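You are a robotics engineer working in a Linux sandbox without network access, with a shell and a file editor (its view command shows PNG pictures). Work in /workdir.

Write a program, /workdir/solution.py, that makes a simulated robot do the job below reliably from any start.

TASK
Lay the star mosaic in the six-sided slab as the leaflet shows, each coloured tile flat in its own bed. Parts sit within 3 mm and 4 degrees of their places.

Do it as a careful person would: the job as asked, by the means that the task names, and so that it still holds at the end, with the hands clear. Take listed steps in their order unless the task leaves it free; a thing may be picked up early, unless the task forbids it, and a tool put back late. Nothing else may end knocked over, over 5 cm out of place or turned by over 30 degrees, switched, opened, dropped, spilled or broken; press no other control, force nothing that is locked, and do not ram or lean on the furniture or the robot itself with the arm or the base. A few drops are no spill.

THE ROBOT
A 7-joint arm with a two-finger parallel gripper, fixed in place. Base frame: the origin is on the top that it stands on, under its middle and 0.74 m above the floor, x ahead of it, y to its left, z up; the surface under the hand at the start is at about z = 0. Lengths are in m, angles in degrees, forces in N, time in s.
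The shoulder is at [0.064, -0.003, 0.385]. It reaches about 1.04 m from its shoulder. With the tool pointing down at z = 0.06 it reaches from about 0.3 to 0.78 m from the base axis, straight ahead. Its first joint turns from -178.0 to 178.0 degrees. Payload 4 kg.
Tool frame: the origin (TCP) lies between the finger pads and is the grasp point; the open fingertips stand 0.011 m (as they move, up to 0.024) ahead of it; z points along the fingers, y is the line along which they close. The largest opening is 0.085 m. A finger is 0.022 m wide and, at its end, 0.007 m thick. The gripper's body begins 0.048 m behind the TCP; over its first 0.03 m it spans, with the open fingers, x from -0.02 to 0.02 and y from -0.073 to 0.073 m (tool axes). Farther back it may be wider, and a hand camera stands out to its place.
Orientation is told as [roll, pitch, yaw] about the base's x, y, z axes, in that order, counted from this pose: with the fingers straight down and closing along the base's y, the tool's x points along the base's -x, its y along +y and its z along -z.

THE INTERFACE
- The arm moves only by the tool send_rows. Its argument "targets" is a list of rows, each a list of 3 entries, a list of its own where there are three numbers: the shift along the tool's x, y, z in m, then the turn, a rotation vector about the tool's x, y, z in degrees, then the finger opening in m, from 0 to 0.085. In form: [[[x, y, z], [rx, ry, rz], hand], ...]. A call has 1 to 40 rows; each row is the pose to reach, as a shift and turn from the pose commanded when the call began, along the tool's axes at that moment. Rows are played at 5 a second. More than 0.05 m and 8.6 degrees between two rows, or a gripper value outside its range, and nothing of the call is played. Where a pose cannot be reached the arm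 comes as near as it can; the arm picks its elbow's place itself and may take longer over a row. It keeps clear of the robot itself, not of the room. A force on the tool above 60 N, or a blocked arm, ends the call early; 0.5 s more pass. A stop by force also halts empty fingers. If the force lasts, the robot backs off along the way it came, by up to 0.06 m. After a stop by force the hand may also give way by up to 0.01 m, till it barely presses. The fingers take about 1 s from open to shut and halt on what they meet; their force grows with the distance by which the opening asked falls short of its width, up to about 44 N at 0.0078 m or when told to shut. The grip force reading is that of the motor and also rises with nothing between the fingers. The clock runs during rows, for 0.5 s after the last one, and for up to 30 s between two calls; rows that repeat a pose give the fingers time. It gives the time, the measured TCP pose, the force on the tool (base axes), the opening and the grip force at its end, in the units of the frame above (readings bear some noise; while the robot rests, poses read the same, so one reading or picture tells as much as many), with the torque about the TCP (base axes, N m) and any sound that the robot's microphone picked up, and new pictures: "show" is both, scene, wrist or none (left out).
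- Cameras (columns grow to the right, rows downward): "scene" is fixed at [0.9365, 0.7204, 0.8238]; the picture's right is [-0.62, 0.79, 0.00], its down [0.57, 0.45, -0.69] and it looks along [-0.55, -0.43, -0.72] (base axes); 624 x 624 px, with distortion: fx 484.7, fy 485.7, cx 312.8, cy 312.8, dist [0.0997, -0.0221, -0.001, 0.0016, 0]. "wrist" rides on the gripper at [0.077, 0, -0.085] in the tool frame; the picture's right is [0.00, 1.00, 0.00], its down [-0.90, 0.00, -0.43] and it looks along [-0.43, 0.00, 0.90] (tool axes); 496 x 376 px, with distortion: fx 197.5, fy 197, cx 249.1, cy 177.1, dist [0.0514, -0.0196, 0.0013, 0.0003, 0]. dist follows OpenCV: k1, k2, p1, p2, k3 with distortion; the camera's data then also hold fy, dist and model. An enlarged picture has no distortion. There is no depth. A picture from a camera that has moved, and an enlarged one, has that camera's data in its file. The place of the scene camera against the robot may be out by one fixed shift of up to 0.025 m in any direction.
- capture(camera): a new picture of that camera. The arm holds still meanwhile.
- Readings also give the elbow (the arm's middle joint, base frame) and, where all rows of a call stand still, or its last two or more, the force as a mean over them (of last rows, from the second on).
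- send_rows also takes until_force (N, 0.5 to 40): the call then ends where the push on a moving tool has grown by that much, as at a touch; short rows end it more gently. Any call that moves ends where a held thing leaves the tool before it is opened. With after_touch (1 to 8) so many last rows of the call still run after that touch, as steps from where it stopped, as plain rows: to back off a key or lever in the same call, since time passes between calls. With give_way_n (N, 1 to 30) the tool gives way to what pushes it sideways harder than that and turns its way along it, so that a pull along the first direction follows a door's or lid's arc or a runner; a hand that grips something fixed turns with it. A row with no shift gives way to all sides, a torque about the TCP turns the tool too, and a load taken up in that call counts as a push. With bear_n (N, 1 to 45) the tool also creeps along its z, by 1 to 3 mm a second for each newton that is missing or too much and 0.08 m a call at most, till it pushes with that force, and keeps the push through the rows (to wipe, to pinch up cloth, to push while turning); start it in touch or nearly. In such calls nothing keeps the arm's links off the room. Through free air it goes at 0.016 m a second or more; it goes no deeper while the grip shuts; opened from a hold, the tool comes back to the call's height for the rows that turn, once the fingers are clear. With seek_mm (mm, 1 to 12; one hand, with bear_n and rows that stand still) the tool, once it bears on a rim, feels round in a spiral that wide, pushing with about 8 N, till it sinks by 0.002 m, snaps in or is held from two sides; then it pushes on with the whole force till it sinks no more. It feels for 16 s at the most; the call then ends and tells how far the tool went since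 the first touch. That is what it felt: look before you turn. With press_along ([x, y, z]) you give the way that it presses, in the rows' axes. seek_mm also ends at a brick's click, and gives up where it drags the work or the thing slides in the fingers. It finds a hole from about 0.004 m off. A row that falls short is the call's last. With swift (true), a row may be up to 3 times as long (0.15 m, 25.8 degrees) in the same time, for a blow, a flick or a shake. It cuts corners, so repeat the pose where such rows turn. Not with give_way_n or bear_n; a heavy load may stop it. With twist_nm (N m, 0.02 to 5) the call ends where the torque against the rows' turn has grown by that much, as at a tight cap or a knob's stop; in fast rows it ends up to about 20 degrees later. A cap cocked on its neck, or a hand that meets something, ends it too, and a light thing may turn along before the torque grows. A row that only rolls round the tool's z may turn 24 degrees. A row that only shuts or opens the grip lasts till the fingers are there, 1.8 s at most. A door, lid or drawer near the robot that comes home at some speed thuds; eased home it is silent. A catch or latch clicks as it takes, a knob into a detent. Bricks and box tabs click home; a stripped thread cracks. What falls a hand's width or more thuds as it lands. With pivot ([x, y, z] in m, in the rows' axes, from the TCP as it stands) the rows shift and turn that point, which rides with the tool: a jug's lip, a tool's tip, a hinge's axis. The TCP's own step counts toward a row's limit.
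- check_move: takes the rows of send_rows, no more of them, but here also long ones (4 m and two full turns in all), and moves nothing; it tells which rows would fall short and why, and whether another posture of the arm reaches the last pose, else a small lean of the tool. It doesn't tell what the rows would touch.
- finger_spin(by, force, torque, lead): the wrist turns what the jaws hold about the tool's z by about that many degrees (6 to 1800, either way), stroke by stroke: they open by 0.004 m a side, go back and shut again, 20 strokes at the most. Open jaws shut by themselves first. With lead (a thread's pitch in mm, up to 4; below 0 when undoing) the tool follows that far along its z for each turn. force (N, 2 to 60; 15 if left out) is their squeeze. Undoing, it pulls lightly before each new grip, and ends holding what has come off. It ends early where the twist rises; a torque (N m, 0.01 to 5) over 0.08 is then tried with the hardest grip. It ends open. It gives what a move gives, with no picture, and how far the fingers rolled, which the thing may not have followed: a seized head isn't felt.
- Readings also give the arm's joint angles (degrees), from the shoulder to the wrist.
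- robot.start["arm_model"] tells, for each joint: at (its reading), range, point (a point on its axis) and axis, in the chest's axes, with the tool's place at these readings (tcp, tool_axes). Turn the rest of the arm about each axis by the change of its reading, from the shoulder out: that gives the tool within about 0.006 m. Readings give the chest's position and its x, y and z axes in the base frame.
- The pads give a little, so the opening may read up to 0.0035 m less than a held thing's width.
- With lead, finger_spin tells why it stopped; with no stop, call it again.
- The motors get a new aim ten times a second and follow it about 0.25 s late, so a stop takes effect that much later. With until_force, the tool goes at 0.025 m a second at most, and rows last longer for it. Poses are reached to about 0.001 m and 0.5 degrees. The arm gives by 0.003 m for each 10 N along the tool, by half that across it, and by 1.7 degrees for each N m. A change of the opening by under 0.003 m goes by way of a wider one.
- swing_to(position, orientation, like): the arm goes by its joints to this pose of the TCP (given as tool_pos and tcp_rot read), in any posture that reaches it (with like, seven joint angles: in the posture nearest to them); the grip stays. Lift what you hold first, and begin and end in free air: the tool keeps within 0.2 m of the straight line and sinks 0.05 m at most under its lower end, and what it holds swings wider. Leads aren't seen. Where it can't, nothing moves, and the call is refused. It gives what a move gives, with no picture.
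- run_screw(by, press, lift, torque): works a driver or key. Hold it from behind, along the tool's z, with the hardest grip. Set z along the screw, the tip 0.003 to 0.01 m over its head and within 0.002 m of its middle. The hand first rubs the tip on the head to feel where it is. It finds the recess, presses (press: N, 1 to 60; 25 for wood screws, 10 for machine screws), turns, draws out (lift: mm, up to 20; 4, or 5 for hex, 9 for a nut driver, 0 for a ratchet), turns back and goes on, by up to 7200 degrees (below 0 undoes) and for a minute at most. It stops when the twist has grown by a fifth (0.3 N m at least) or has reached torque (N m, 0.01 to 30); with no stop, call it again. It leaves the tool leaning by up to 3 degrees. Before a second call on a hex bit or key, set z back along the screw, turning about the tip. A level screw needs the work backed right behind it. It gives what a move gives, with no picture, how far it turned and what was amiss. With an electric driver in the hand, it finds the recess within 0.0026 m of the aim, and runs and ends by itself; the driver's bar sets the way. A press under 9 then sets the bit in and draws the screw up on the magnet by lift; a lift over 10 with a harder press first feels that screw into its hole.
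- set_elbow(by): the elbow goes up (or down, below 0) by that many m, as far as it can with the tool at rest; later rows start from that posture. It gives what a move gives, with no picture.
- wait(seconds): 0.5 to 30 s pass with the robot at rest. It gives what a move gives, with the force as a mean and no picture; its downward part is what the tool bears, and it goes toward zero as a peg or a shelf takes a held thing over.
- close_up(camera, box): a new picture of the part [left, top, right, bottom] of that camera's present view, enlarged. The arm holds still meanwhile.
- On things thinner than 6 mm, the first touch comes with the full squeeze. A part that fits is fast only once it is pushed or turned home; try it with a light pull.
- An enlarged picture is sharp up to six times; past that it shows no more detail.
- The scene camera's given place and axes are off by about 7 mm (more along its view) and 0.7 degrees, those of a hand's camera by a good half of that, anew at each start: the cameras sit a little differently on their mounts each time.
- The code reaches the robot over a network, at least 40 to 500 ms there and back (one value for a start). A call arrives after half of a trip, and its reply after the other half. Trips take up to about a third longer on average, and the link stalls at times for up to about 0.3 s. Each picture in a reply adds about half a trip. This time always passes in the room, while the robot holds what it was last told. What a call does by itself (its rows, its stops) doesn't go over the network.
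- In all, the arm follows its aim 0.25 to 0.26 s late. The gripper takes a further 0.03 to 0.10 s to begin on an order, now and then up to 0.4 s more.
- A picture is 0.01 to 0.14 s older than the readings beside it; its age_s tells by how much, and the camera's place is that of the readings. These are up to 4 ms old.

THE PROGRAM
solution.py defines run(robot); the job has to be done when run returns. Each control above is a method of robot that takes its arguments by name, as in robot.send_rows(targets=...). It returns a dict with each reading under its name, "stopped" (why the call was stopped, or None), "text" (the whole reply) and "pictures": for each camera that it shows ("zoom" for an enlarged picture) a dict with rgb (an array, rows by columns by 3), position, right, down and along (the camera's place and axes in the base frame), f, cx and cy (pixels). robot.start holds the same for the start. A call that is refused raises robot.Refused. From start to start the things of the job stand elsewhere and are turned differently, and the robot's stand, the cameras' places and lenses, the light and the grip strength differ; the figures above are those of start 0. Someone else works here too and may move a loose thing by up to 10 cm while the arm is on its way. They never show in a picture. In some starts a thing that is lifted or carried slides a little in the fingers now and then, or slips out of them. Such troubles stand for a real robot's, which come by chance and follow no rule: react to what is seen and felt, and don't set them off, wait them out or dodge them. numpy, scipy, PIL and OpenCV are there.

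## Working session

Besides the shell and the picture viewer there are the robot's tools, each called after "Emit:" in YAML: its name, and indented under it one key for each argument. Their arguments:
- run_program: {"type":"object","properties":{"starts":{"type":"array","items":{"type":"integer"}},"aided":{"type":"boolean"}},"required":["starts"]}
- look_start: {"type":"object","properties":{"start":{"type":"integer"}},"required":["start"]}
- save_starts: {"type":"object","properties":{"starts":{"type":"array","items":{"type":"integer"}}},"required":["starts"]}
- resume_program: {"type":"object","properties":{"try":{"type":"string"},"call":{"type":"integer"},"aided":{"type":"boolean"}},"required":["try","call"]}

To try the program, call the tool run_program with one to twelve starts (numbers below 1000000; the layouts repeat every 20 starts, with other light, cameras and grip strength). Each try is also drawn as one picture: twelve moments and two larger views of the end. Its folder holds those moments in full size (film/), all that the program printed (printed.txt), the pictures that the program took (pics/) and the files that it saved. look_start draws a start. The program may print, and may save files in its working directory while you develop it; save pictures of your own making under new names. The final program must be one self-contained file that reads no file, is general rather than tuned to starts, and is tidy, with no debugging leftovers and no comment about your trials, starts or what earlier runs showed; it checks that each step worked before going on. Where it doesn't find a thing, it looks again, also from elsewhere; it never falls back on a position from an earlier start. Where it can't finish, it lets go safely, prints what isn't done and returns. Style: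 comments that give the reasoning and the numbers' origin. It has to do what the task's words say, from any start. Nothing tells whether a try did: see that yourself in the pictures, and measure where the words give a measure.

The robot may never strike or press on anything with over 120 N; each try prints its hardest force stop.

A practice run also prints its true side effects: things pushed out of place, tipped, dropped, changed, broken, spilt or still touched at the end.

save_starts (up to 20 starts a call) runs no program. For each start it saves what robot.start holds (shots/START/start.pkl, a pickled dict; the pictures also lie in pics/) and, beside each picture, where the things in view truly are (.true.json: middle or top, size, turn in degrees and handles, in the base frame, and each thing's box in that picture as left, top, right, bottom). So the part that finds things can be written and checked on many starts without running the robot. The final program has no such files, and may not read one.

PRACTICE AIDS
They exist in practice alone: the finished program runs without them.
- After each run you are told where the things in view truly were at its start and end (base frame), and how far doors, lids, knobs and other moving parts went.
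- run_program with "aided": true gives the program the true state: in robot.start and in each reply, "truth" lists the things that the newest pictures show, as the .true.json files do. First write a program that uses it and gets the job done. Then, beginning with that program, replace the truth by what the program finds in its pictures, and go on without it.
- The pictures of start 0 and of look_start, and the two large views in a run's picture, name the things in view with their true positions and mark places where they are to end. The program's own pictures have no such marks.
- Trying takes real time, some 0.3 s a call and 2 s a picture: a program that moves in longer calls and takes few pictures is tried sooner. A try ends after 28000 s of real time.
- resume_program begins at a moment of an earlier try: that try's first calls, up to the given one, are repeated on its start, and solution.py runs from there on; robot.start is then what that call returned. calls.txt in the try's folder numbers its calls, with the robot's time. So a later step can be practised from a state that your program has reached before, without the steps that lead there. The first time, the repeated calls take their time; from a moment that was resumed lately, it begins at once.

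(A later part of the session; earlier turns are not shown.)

Emit:
run_program:
  starts: [3,7,12]
  aided: true

```text
start 3: the program ran to its end; ended at 327 s after 225 calls; force stops 0; side effects: none; picture: runs/009_start3/film.png
truly, at the start (base frame, m): six-sided slab middle [0.416, 0.209, 0.009], turned 4.0 degrees; yellow tile middle [0.46, -0.18, 0.012], turned 161.0 degrees; red tile middle [0.514, 0.437, 0.007], turned -144.0 degrees; yellow tile middle [0.283, 0.414, 0.015], turned -79.0 degrees; red tile middle [0.204, -0.021, 0.007], turned -8.0 degrees; yellow tile middle [0.136, -0.164, 0.007], turned -161.0 degrees; red tile middle [0.412, 0.637, 0.015], turned -169.0 degrees; blue tile middle [0.439, 0.038, 0.015], turned 24.0 degrees; teal tile middle [0.526, 0.544, 0.007], turned 9.0 degrees; white tile middle [0.539, 0.026, 0.007], turned -100.0 degrees; blue tile middle [0.309, 0.595, 0.015], turned -90.0 degrees; teal tile middle [0.18, 0.097, 0.007], turned 160.0 degrees; white tile middle [0.401, 0.495, 0.015], turned -97.0 degrees; first tile board middle [0.355, -0.095, 0.004], turned 90.0 degrees
truly, at the end (base frame, m): six-sided slab middle [0.416, 0.209, 0.009], turned 4.0 degrees; yellow tile middle [0.46, -0.18, 0.012], turned 161.0 degrees; red tile middle [0.514, 0.437, 0.007], turned -144.0 degrees; yellow tile middle [0.357, -0.07, 0.015], turned -54.0 degrees; red tile middle [0.351, -0.183, 0.015], turned -164.0 degrees; yellow tile middle [0.136, -0.164, 0.007], turned -161.0 degrees; red tile middle [0.412, 0.637, 0.015], turned -169.0 degrees; blue tile middle [0.469, 0.066, 0.007], turned 22.0 degrees; teal tile middle [0.526, 0.544, 0.007], turned 9.0 degrees; white tile middle [0.556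, -0.058, 0.007], turned -94.0 degrees; blue tile middle [0.309, 0.595, 0.015], turned -90.0 degrees; teal tile middle [0.18, 0.097, 0.007], turned 160.0 degrees; white tile middle [0.401, 0.495, 0.015], turned -97.0 degrees; first tile board middle [0.355, -0.095, 0.004], turned 90.0 degrees
Not laid: yellow, yellow, yellow, red, red, red, blue, blue, teal, teal, white, white
sim time 327 real 233 cpu 25 pictures 62

start 7: the program ran to its end; ended at 72 s after 47 calls; force stops 0; side effects: none; picture: runs/009_start7/film.png
truly, at the start (base frame, m): six-sided slab middle [0.33, 0.188, 0.009], turned -172.0 degrees; yellow tile middle [0.291, 0.011, 0.015], turned 166.0 degrees; red tile middle [0.295, 0.386, 0.015], turned -153.0 degrees; yellow tile middle [0.309, 0.498, 0.015], turned -81.0 degrees; red tile middle [0.158, -0.072, 0.007], turned -24.0 degrees; yellow tile middle [0.421, -0.107, 0.015], turned -141.0 degrees; red tile middle [0.445, 0.614, 0.014], turned 5.0 degrees; blue tile middle [0.245, -0.219, 0.011], turned 155.0 degrees; teal tile middle [0.497, 0.459, 0.007], turned 117.0 degrees; white tile middle [0.241, -0.311, 0.007], turned -109.0 degrees; blue tile middle [0.308, 0.598, 0.015], turned -90.0 degrees; teal tile middle [0.547, 0.087, 0.007], turned -60.0 degrees; white tile middle [0.415, 0.489, 0.015], turned 107.0 degrees; first tile board middle [0.355, -0.095, 0.004], turned 90.0 degrees; second tile board middle [0.355, 0.499, 0.004], turned 90.0 degrees
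truly, at the end (base frame, m): six-sided slab middle [0.33, 0.188, 0.009], turned -172.0 degrees; yellow tile middle [0.291, 0.011, 0.015], turned 166.0 degrees; red tile middle [0.295, 0.386, 0.015], turned -153.0 degrees; yellow tile middle [0.309, 0.498, 0.015], turned -81.0 degrees; red tile middle [0.158, -0.072, 0.007], turned -24.0 degrees; yellow tile middle [0.421, -0.107, 0.015], turned -141.0 degrees; red tile middle [0.445, 0.614, 0.014], turned 5.0 degrees; blue tile middle [0.245, -0.219, 0.011], turned 155.0 degrees; teal tile middle [0.497, 0.459, 0.007], turned 117.0 degrees; white tile middle [0.246, -0.32, 0.007], turned -105.0 degrees; blue tile middle [0.308, 0.598, 0.015], turned -90.0 degrees; teal tile middle [0.547, 0.087, 0.007], turned -60.0 degrees; white tile middle [0.415, 0.489, 0.015], turned 107.0 degrees; first tile board middle [0.355, -0.095, 0.004], turned 90.0 degrees
Traceback (most recent call last):
  File "solution.py", line 1561, in run
    try: _run(_Robot(robot))
         ~~~~^^^^^^^^^^^^^^^
  File "solution.py", line 1480, in run
    job.work()
    ~~~~~~~~^^
  File "solution.py", line 1588, in _work
    self.set_down(True)
    ~~~~~~~~~~~~~^^^^^^
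  File "solution.py", line 1511, in w
    try: r = fn(*a, **k)
             ~~^^^^^^^^^
  File "solution.py", line 1366, in set_down
    and self.hand_fits(pose, pose * self.held, 0.06, others)]
                             ~~~~~^~~~~~~~~~~
  File "solution.py", line 78, in __mul__
    return Pose(self.p + self.R @ other.p, self.R @ other.R)
                                  ^^^^^^^
AttributeError: 'NoneType' object has no attribute 'p'

sim time 72 real 68 cpu 17 pictures 15

start 12: the program ran to its end; ended at 124 s after 94 calls; force stops 0; side effects: none; picture: runs/009_start12/film.png
truly, at the start (base frame, m): six-sided slab middle [0.319, 0.192, 0.009], turned 90.0 degrees; yellow tile middle [0.577, -0.029, 0.007], turned 178.0 degrees; red tile middle [0.59, 0.234, 0.007], turned -162.0 degrees; yellow tile middle [0.591, 0.616, 0.007], turned -50.0 degrees; red tile middle [0.477, 0.088, 0.007], turned -98.0 degrees; yellow tile middle [0.414, -0.319, 0.007], turned 0.0 degrees; red tile middle [0.574, 0.389, 0.007], turned -83.0 degrees; blue tile middle [0.201, -0.221, 0.007], turned 57.0 degrees; teal tile middle [0.422, 0.372, 0.015], turned -99.0 degrees; white tile middle [0.359, -0.028, 0.015], turned -71.0 degrees; blue tile middle [0.281, 0.658, 0.012], turned 105.0 degrees; teal tile middle [0.207, -0.044, 0.007], turned 161.0 degrees; white tile middle [0.387, 0.57, 0.015], turned 90.0 degrees; second tile board middle [0.355, 0.495, 0.004], turned 90.0 degrees; mosaic leaflet middle [0.128, 0.547, 0.133], turned 87.0 degrees
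truly, at the end (base frame, m): six-sided slab middle [0.319, 0.192, 0.009], turned 90.0 degrees; yellow tile middle [0.577, -0.029, 0.007], turned 178.0 degrees; red tile middle [0.59, 0.234, 0.007], turned -162.0 degrees; yellow tile middle [0.591, 0.616, 0.007], turned -50.0 degrees; red tile middle [0.477, 0.088, 0.007], turned -98.0 degrees; yellow tile middle [0.414, -0.319, 0.007], turned 0.0 degrees; red tile middle [0.574, 0.389, 0.007], turned -83.0 degrees; blue tile middle [0.201, -0.221, 0.007], turned 57.0 degrees; teal tile middle [0.419, 0.429, 0.015], turned -35.0 degrees; blue tile middle [0.281, 0.658, 0.012], turned 105.0 degrees; teal tile middle [0.207, -0.044, 0.007], turned 161.0 degrees; white tile middle [0.387, 0.57, 0.015], turned 90.0 degrees; second tile board middle [0.355, 0.495, 0.004], turned 90.0 degrees; mosaic leaflet middle [0.128, 0.547, 0.133], turned 87.0 degrees
Traceback (most recent call last):
  File "solution.py", line 1561, in run
    try: _run(_Robot(robot))
         ~~~~^^^^^^^^^^^^^^^
  File "solution.py", line 1480, in run
    job.work()
    ~~~~~~~~^^
  File "solution.py", line 1588, in _work
    self.set_down(True)
    ~~~~~~~~~~~~~^^^^^^
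  File "solution.py", line 1511, in w
    try: r = fn(*a, **k)
             ~~^^^^^^^^^
  File "solution.py", line 1366, in set_down
    and self.hand_fits(pose, pose * self.held, 0.06, others)]
                             ~~~~~^~~~~~~~~~~
  File "solution.py", line 78, in __mul__
    return Pose(self.p + self.R @ other.p, self.R @ other.R)
                                  ^^^^^^^
AttributeError: 'NoneType' object has no attribute 'p'

sim time 124 real 103 cpu 19 pictures 29
```

```bash
cd /workdir && ls && ls dev runs && cat build.sh && wc -l dev/p*.py && cat dev/p0_head.py
```

```text
__pycache__
build.sh
dev
pics
runs
shots
solution.py
start0
view
dev:
collect.py
colstat.py
devtail.py
leaf.py
lib0.py
lib1.py
load.py
p0_head.py
p1_find.py
p2_fit.py
p3_arm.py
p4_job.py
sheet.py
t2.py
t3.py
t4.py
t5.py
t_cal.py
t_find.py
t_slab.py
t_tile.py
truth.py
x_flip.py

runs:
002_start8
003_start8
004_start8
005_start5
006_start17
006_start6
006_start7
007_start1
008_start3
009_start12
009_start3
009_start7
#!/bin/bash
cd /workdir/dev; cat p0_head.py p1_find.py p2_fit.py p3_arm.py p4_job.py > ../solution.py
for f in "$@"; do cat $f.py >> ../solution.py; done
python -m py_compile ../solution.py && echo built $(wc -l < ../solution.py)
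  132 dev/p0_head.py
  267 dev/p1_find.py
  259 dev/p2_fit.py
  252 dev/p3_arm.py
  577 dev/p4_job.py
 1487 total
"""Lay the star mosaic: twelve rhombic tiles into the beds of a six-sided slab.

The fixed camera says roughly where things are. The hand camera, calibrated on
the slab at the start, measures each tile on the table, in the fingers and in
its bed. Tiles stand only 5 mm apart in the mosaic, less than a finger is thick,
so each is held by its top few millimetres and let go just above its bed.
"""
import itertools
from collections import namedtuple

import cv2
import numpy as np
from scipy.spatial.transform import Rotation

# ---------------------------------------------------------------- the things
# Lengths in m, angles in degrees. Sizes were measured on enlarged pictures and
# heights by touching with the fingertips.
TILE_WIDTH = 0.0381        # between two parallel sides
TILE_LENGTH = 0.070        # between the two clipped sharp corners
TILE_HEIGHT = 0.014
# A tile's wall from the bottom up, as (height over its middle, inset). The wide
# chamfer underneath, which leads it into a bed, is all that marks its back.
TILE_PROFILE = ((-0.007, 0.0022), (-0.0046, 0.0), (0.0062, 0.0), (0.007, 0.0008))
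BOARD_HEIGHT = 0.008       # the wooden boards that some tiles lie on
SLAB_RADIUS = 0.117        # middle to outer corner
SLAB_HEIGHT = 0.0185       # top of the rim and of the brass dividers
BED_FLOOR = 0.0138
BED_SIDE = 0.050           # side of a bed, from ridge to ridge of the dividers
MOSAIC_TOP = BED_FLOOR + TILE_HEIGHT
LEAFLET_WIDTH, LEAFLET_HEIGHT = 0.42, 0.265
LEAFLET_SETBACK = 0.145    # its top edge leans this far behind its lower edge
LEAFLET_DEPTH = 0.195      # its foot reaches this far back

# The leaflet's steps 2 to 6, in order: a colour and the bearings of its beds in
# the picture "from above" (0 is the right-hand corner, counter-clockwise).
# Bearings of corners are the outer beds; those between are the star's points.
STEPS = (("yellow", (30, 150, 270)), ("red", (90, 210, 330)),
         ("blue", (0, 180)), ("teal", (60, 240)), ("white", (120, 300)))
COLOURS = tuple(colour for colour, _ in STEPS)

UP = np.array([0.0, 0.0, 1.0])


def turn(vector):
    """Rotation matrix of a rotation vector given in degrees."""
    return Rotation.from_rotvec(vector, degrees=True).as_matrix()


def yawed(angle):
    return turn([0.0, 0.0, angle])


def bearing(vector):
    return np.degrees(np.arctan2(vector[1], vector[0]))


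def wrap(angle, period=360.0):
    return (angle + period / 2) % period - period / 2


def flat_distance(a, b):
    return np.hypot(a[0] - b[0], a[1] - b[1])


def best_of(results):
    """Of several (score, thing) pairs, the one with the highest score."""
    return max(results, key=lambda result: result[0])


class Pose:
    """A place p and axes R (as columns); a * b chains two poses."""

    def __init__(self, p, R=None):
        self.p = np.array(p, float)
        self.R = np.eye(3) if R is None else np.array(R, float)

    def __mul__(self, other):
        return Pose(self.p + self.R @ other.p, self.R @ other.R)

    def inverse(self):
        return Pose(-self.R.T @ self.p, self.R.T)

    def apply(self, points):
        return np.asarray(points) @ self.R.T + self.p

    def shifted(self, shift):
        return Pose(self.p + shift, self.R)

    def angle_to(self, other):
        return np.degrees(Rotation.from_matrix(self.R.T @ other.R).magnitude())

    @property
    def yaw(self):
        return bearing(self.R[:, 0])

    @property
    def tilt(self):
        return np.degrees(np.arccos(min(1.0, abs(self.R[2, 2]))))


def lying(x, y, z, yaw):
    return Pose([x, y, z], yawed(yaw))


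def ring(radius, angles, z=0.0):
    a = np.radians(np.asarray(angles, float))
    return np.stack([radius * np.cos(a), radius * np.sin(a), np.full(a.shape, z)], -1)


def tile_outline(grow=0.0):
    """Corners of a tile about its middle, x along its length, counter-clockwise."""
    half_short = (TILE_WIDTH / 2 + grow) / np.cos(np.radians(30))
    x = TILE_LENGTH / 2 + grow
    y = half_short - x * np.tan(np.radians(30))
    return np.array([[x, -y, 0], [x, y, 0], [0, half_short, 0],
                     [-x, y, 0], [-x, -y, 0], [0, -half_short, 0]])


def tile_corners(tile, grow=0.0):
    """The twelve corners of a tile at this pose."""
    outline, lift = tile_outline(grow), UP * TILE_HEIGHT / 2
    return tile.apply(np.concatenate([outline + lift, outline - lift]))


def bed_pose(slab, angle):
    """Where the middle of a tile lies in the bed at this bearing of the slab."""
    star = angle % 60 != 0
    radius = BED_SIDE * (np.sqrt(3) / 2 if star else 1.5)
    middle = ring(radius, angle, BED_FLOOR + TILE_HEIGHT / 2)
    return slab * Pose(middle, yawed(angle if star else angle + 90))
```

```bash
cd /workdir && cat dev/p1_find.py
```

```text
# ------------------------------------------------------------------ pictures
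class View:
    """A picture and its camera; mount corrects the camera's stated pose."""

    def __init__(self, picture, mount=None):
        self.rgb = np.asarray(picture["rgb"], np.float32)
        axes = np.array([picture["right"], picture["down"], picture["along"]], float).T
        self.stated = Pose(picture["position"], Rotation.from_matrix(axes).as_matrix())
        self.pose = self.stated if mount is None else self.stated * mount
        self.f = np.array([picture["f"], picture.get("fy", picture["f"])], float)
        self.centre = np.array([picture["cx"], picture["cy"]], float)
        self.dist = np.array(picture.get("dist", np.zeros(5)), float)
        self.covered = np.zeros(self.rgb.shape[:2], np.uint8)

    def project(self, points, pose=None):
        """Pixels of points; those behind or far beside the camera go off the picture."""
        pose = self.pose if pose is None else pose
        q = (np.asarray(points) - pose.p) @ pose.R
        depth = np.maximum(q[..., 2], 1e-3)
        x, y = q[..., 0] / depth, q[..., 1] / depth
        r2 = x * x + y * y
        k1, k2, p1, p2, k3 = self.dist
        radial = 1 + r2 * (k1 + r2 * (k2 + r2 * k3))
        pixels = np.stack([x * radial + 2 * p1 * x * y + p2 * (r2 + 2 * x * x),
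                           y * radial + p1 * (r2 + 2 * y * y) + 2 * p2 * x * y], -1)
        return np.where((r2 < 3.0)[..., None], pixels * self.f + self.centre, -1e4)

    def cover(self, solids):
        """Marks the parts of the picture that these convex solids hide."""
        for corners in solids:
            pixels = self.project(corners)
            pixels = pixels[pixels[:, 0] > -1e4]
            if len(pixels) > 2:
                cv2.fillConvexPoly(self.covered, cv2.convexHull(pixels.astype(np.int32)), 1)
        return self

    def shows(self, pixels, border=0):
        rows, columns = self.covered.shape
        u, v = np.round(pixels[..., 0]).astype(int), np.round(pixels[..., 1]).astype(int)
        return ((u >= border) & (u < columns - border) & (v >= border) & (v < rows - border)
                & (self.covered[v.clip(0, rows - 1), u.clip(0, columns - 1)] == 0))

    def pixel_size(self, point):
        return np.linalg.norm(point - self.pose.p) / self.f[0]


def sample(image, pixels):
    """Values of an image at a 2-D array of pixel places; 0 outside it."""
    pixels = pixels.astype(np.float32)
    return cv2.remap(image, pixels[..., 0], pixels[..., 1], cv2.INTER_LINEAR)


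def blur(image, sigma):
    return cv2.GaussianBlur(image, (0, 0), sigma) if sigma > 0.3 else image


def ramp(x, zero, one):
    """0 at zero, 1 at one, straight between them and level beyond."""
    return np.clip((x - zero) / (one - zero), 0, 1).astype(np.float32)


class Plan:
    """A picture redrawn as from straight above, for things at height z."""

    def __init__(self, view, z, cell, low=(-0.25, -0.85), high=(1.05, 0.95)):
        self.cell, self.low = cell, np.array(low[:2], float)
        x, y = np.meshgrid(np.arange(low[0], high[0], cell), np.arange(low[1], high[1], cell))
        self.points = np.stack([x, y, np.full(x.shape, z)], -1)
        pixels = np.concatenate([view.project(part).astype(np.float32)
                                 for part in np.array_split(self.points, 1 + x.size // 20000)])
        middle = self.points[x.shape[0] // 2, x.shape[1] // 2]
        self.rgb = sample(blur(view.rgb, 0.4 * cell / view.pixel_size(middle)), pixels)
        self.seen = view.shows(pixels)

    def stencil(self, outline, yaw, reach):
        """Mask of a turned outline, as a filter kernel that reaches so far."""
        n = int(np.ceil(reach / self.cell))
        corners = (outline @ yawed(yaw).T)[:, :2] / self.cell + n
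        mask = np.zeros((2 * n + 1, 2 * n + 1), np.uint8)
        cv2.fillPoly(mask, [np.round(corners * 16).astype(np.int32)], 255, cv2.LINE_AA, 4)
        return mask.astype(np.float32) / 255


def mean_under(image, kernel):
    return cv2.filter2D(image, -1, kernel / kernel.sum(), borderType=cv2.BORDER_CONSTANT)


def table_colour(view):
    """The grey table's colour, as the commonest dull and fairly bright colour.

    It serves as the white balance, since cast and brightness vary.
    """
    plan = Plan(view, 0.0, 0.005, (0.1, -0.45), (0.75, 0.7))
    rgb = plan.rgb[plan.seen]
    top = rgb.max(-1)
    grey = rgb[(rgb.min(-1) > 0.72 * top) & (top > 60) & (rgb[:, 2] > 0.95 * rgb[:, 0])]
    return np.median(grey, axis=0) if len(grey) > 100 else np.full(3, 150, np.float32)


def colour_maps(rgb, grey):
    """For each pixel, how well (0 to 1) it suits each tile colour and the ground.

    Against the table as grey, the hues are: red 0, boards 32, yellow 44, teal
    176, blue 229. Tiles are saturated 0.5 to 0.85, boards 0.4 to 0.5, and white
    tiles 0.1, at 1.4 or more times the table's brightness.
    """
    hue, saturation, value = cv2.split(cv2.cvtColor((rgb / grey).astype(np.float32),
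                                                    cv2.COLOR_RGB2HSV))

    def near(middle, width):
        return ramp(np.abs(wrap(hue - middle)), width + 6, width)

    lit = ramp(value, 0.15, 0.3)
    dull = ramp(saturation, 0.28, 0.2)
    maps = {"red": near(-4, 12) * ramp(saturation, 0.25, 0.45) * lit,
            "yellow": near(50, 12) * ramp(saturation + (hue - 40) / 60, 0.5, 0.65) * lit,
            "blue": near(230, 18) * ramp(saturation, 0.22, 0.4) * lit,
            "teal": near(176, 16) * ramp(saturation, 0.22, 0.4) * lit}
    table = ramp(saturation, 0.2, 0.12) * ramp(value, 0.45, 0.6) * ramp(value, 1.4, 1.25)
    board = near(32, 7) * ramp(saturation, 0.2, 0.3) * ramp(saturation, 0.65, 0.56)
    maps.update(table=table, board=board * ramp(value, 0.7, 0.9), dull=dull, value=value)
    return maps


def find_tiles(view, grey, cell=0.003, z=0.016, **window):
    """Tiles in a picture, best first, as (score, colour, rough pose, on ground).

    A tile is a rhombus full of one colour with a band around it that is not.
    The band starts 6 mm out, since a slanting view also shows the tile's sides.
    """
    plan = Plan(view, z, cell, **window)
    maps = colour_maps(plan.rgb, grey)
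    # Light falls off over the table, so white is judged against the table nearby.
    small = cv2.resize(np.dstack([maps["table"] * maps["value"], maps["table"]]), None,
                       fx=0.2, fy=0.2, interpolation=cv2.INTER_AREA)
    small = cv2.resize(blur(small, 0.05 / (5 * cell)), plan.seen.shape[::-1])
    level = (small[..., 0] + 0.02) / (small[..., 1] + 0.02)
    maps["white"] = maps["dull"] * ramp(maps["value"] / level, 1.1, 1.3)
    ground = np.maximum(maps["table"], maps["board"])
    yaws = np.arange(0, 180, 10)
    cores = [plan.stencil(tile_outline(-0.002), yaw, 0.052) for yaw in yaws]
    bands = [plan.stencil(tile_outline(0.016), yaw, 0.052)
             - plan.stencil(tile_outline(0.006), yaw, 0.052) for yaw in yaws]
    small, large, slack = (2 * round(size / cell) + 1 for size in (0.014, 0.05, 0.007))
    patch_size = (len(cores[0]) + slack - 1,) * 2
    found = []
    for colour in COLOURS:
        own = maps[colour]
        # The glaze mirrors the lamps: a white patch on a coloured tile counts in part.
        glazed = own if colour == "white" else np.maximum(own, 0.5 * maps["white"])
        blobs = cv2.blur(blur(glazed, 0.005 / cell), (small, small)) - cv2.blur(own, (large, large))
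        blobs *= cv2.blur(own, (small, small)) > 0.15
        peaks = (blobs > 0.25) & (blobs >= cv2.dilate(blobs, np.ones((small, small), np.uint8)))
        for row, column in np.argwhere(peaks)[np.argsort(-blobs[peaks])[:25]]:
            middle = (float(column), float(row))
            inner, outer, floor = (cv2.getRectSubPix(m, patch_size, middle) for m in (glazed, own, ground))
            scores = np.array([cv2.matchTemplate(inner, core / core.sum(), cv2.TM_CCORR)
                               - 1.5 * cv2.matchTemplate(outer, band / band.sum(), cv2.TM_CCORR)
                               for core, band in zip(cores, bands)])
            k, j, i = np.unravel_index(scores.argmax(), scores.shape)
            if scores[k, j, i] > 0.45:
                x, y = plan.low + cell * (np.array([column + i, row + j]) - slack // 2)
                grounded = cv2.matchTemplate(floor, bands[k] / bands[k].sum(), cv2.TM_CCORR)[j, i]
                found.append((float(scores[k, j, i]), colour,
                              lying(x, y, z - TILE_HEIGHT / 2, yaws[k]), grounded > 0.5))
    found.sort(key=lambda tile: -tile[0])
    kept = []
    for tile in found:
        if all(flat_distance(tile[2].p, other[2].p) > 0.03 for other in kept):
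            kept.append(tile)
    return kept


def shifted_sum(image, offsets, pad):
    """Sum of a padded image over these offsets (columns, rows), for every place."""
    rows, columns = image.shape[0] - 2 * pad, image.shape[1] - 2 * pad
    total = np.zeros((rows, columns), np.float32)
    for i, j in np.round(offsets).astype(int) + pad:
        total += image[j:j + rows, i:i + columns]
    return total


def brassiness(rgb):
    """Excess of red over blue in a white-balanced picture."""
    return ((rgb[..., 0] - rgb[..., 2]) / (rgb[..., 0] + rgb[..., 2] + 0.2)).astype(np.float32)


def dividers():
    """The two ends of each brass divider's ridge, in the slab's axes."""
    return [(ring(BED_SIDE, angle, SLAB_HEIGHT), end) for angle in range(0, 360, 60)
            for end in (UP * SLAB_HEIGHT,
                        *ring(BED_SIDE * np.sqrt(3), [angle - 30, angle + 30], SLAB_HEIGHT))]


def points_along(a, b, spacing):
    count = max(1, round(np.linalg.norm(b - a) / spacing))
    return a + np.outer((np.arange(count) + 0.5) / count, b - a)


def find_slab(view, grey, **window):
    """The slab as (score, rough pose): six edges, darker inside, round a brass star.

    Steps and thin lines are used instead of shades, which the arm's shadow spoils.
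    """
    cell, pad = 0.003, 42
    plan = Plan(view, SLAB_HEIGHT, cell, **window)
    rgb = plan.rgb / grey
    seen = cv2.erode(plan.seen.astype(np.float32), np.ones((7, 7), np.uint8))
    shade = blur(np.log(rgb.mean(-1) + 0.15).astype(np.float32), 1.0)
    slope_y, slope_x = np.gradient(shade)
    dull = ramp(np.ptp(rgb, axis=-1) / (rgb.max(-1) + 0.05), 0.35, 0.2)
    brass = brassiness(rgb)
    lines = np.pad(blur(ramp(brass - cv2.medianBlur(brass, 5), 0.0, 0.05), 0.8) * seen, pad)
    star = np.concatenate([points_along(a, b, 0.01)[1:-1] for a, b in dividers()])
    best = (-1.0, None)
    for yaw in range(0, 60, 3):
        score = shifted_sum(lines, (star @ yawed(yaw).T)[:, :2] / cell, pad) / len(star)
        for angle in range(yaw, yaw + 360, 60):
            x, y, _ = ring(1.0, angle + 30)
            rise = slope_x * x + slope_y * y - 2 * np.abs(slope_y * x - slope_x * y)
            side = points_along(*ring(SLAB_RADIUS, [angle, angle + 60]), 0.012)[:, :2] / cell
            score += shifted_sum(np.pad(ramp(rise, 0.0, 0.03) * seen, pad), side, pad) / (6 * len(side))
            score += (shifted_sum(np.pad(dull, pad), 0.92 * side, pad) / len(side) - 1) / 12
        row, column = np.unravel_index(score.argmax(), score.shape)
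        if score[row, column] > best[0]:
            best = (float(score[row, column]), lying(*plan.points[row, column, :2], 0.0, yaw))
    return best


def find_leaflet(view):
    """The leaflet as (score, pose): middle of its lower edge, x along the print.

    It is known by its two rows of four dark drawings on a leaning white sheet;
    the score is the correlation of that pattern with the picture.
    """
    across = np.linspace(-0.202, 0.202, 17)
    shares = np.array([0.04, 0.2, 0.36, 0.44, 0.52, 0.633, 0.76, 0.86])
    # Brightness of the drawings against the paper, in the two rows that cross them.
    pattern = np.ones((len(shares), len(across)))
    for row, shades in ((1, (0.6, 0.6, 0.4, 0.4)), (5, (0.35, 0.6, 0.6, 0.6))):
        for panel, shade in enumerate(shades):
            pattern[row, 4 * panel + 1:4 * panel + 4] = shade
    pattern = (pattern - pattern.mean()) / pattern.std()
    cell, pad = 0.008, 40
    plans = [Plan(view, share * LEAFLET_HEIGHT, cell) for share in shares]
    layers = [np.pad(np.where(plan.seen, plan.rgb.mean(-1), 120).astype(np.float32), pad,
                     constant_values=120) for plan in plans]
    rows, columns = plans[0].seen.shape
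    best = (-1.0, None)
    for yaw in range(0, 360, 4):
        total, squares, match = np.zeros((3, rows, columns), np.float32)
        for layer, share, weights in zip(layers, shares, pattern):
            offsets = np.outer(across, yawed(yaw)[:2, 0]) + share * LEAFLET_SETBACK * yawed(yaw)[:2, 1]
            for (i, j), weight in zip(np.round(offsets / cell).astype(int) + pad, weights):
                part = layer[j:j + rows, i:i + columns]
                total += part
                squares += part * part
                match += np.float32(weight) * part
        mean = total / pattern.size
        spread = np.sqrt(np.maximum(squares / pattern.size - mean ** 2, 0) + 10.0 ** 2)
        score = match / pattern.size / spread * (mean > 100)
        row, column = np.unravel_index(score.argmax(), score.shape)
        if score[row, column] > best[0]:
            best = (float(score[row, column]), lying(*plans[0].points[row, column, :2], 0.0, yaw))
    return best
```

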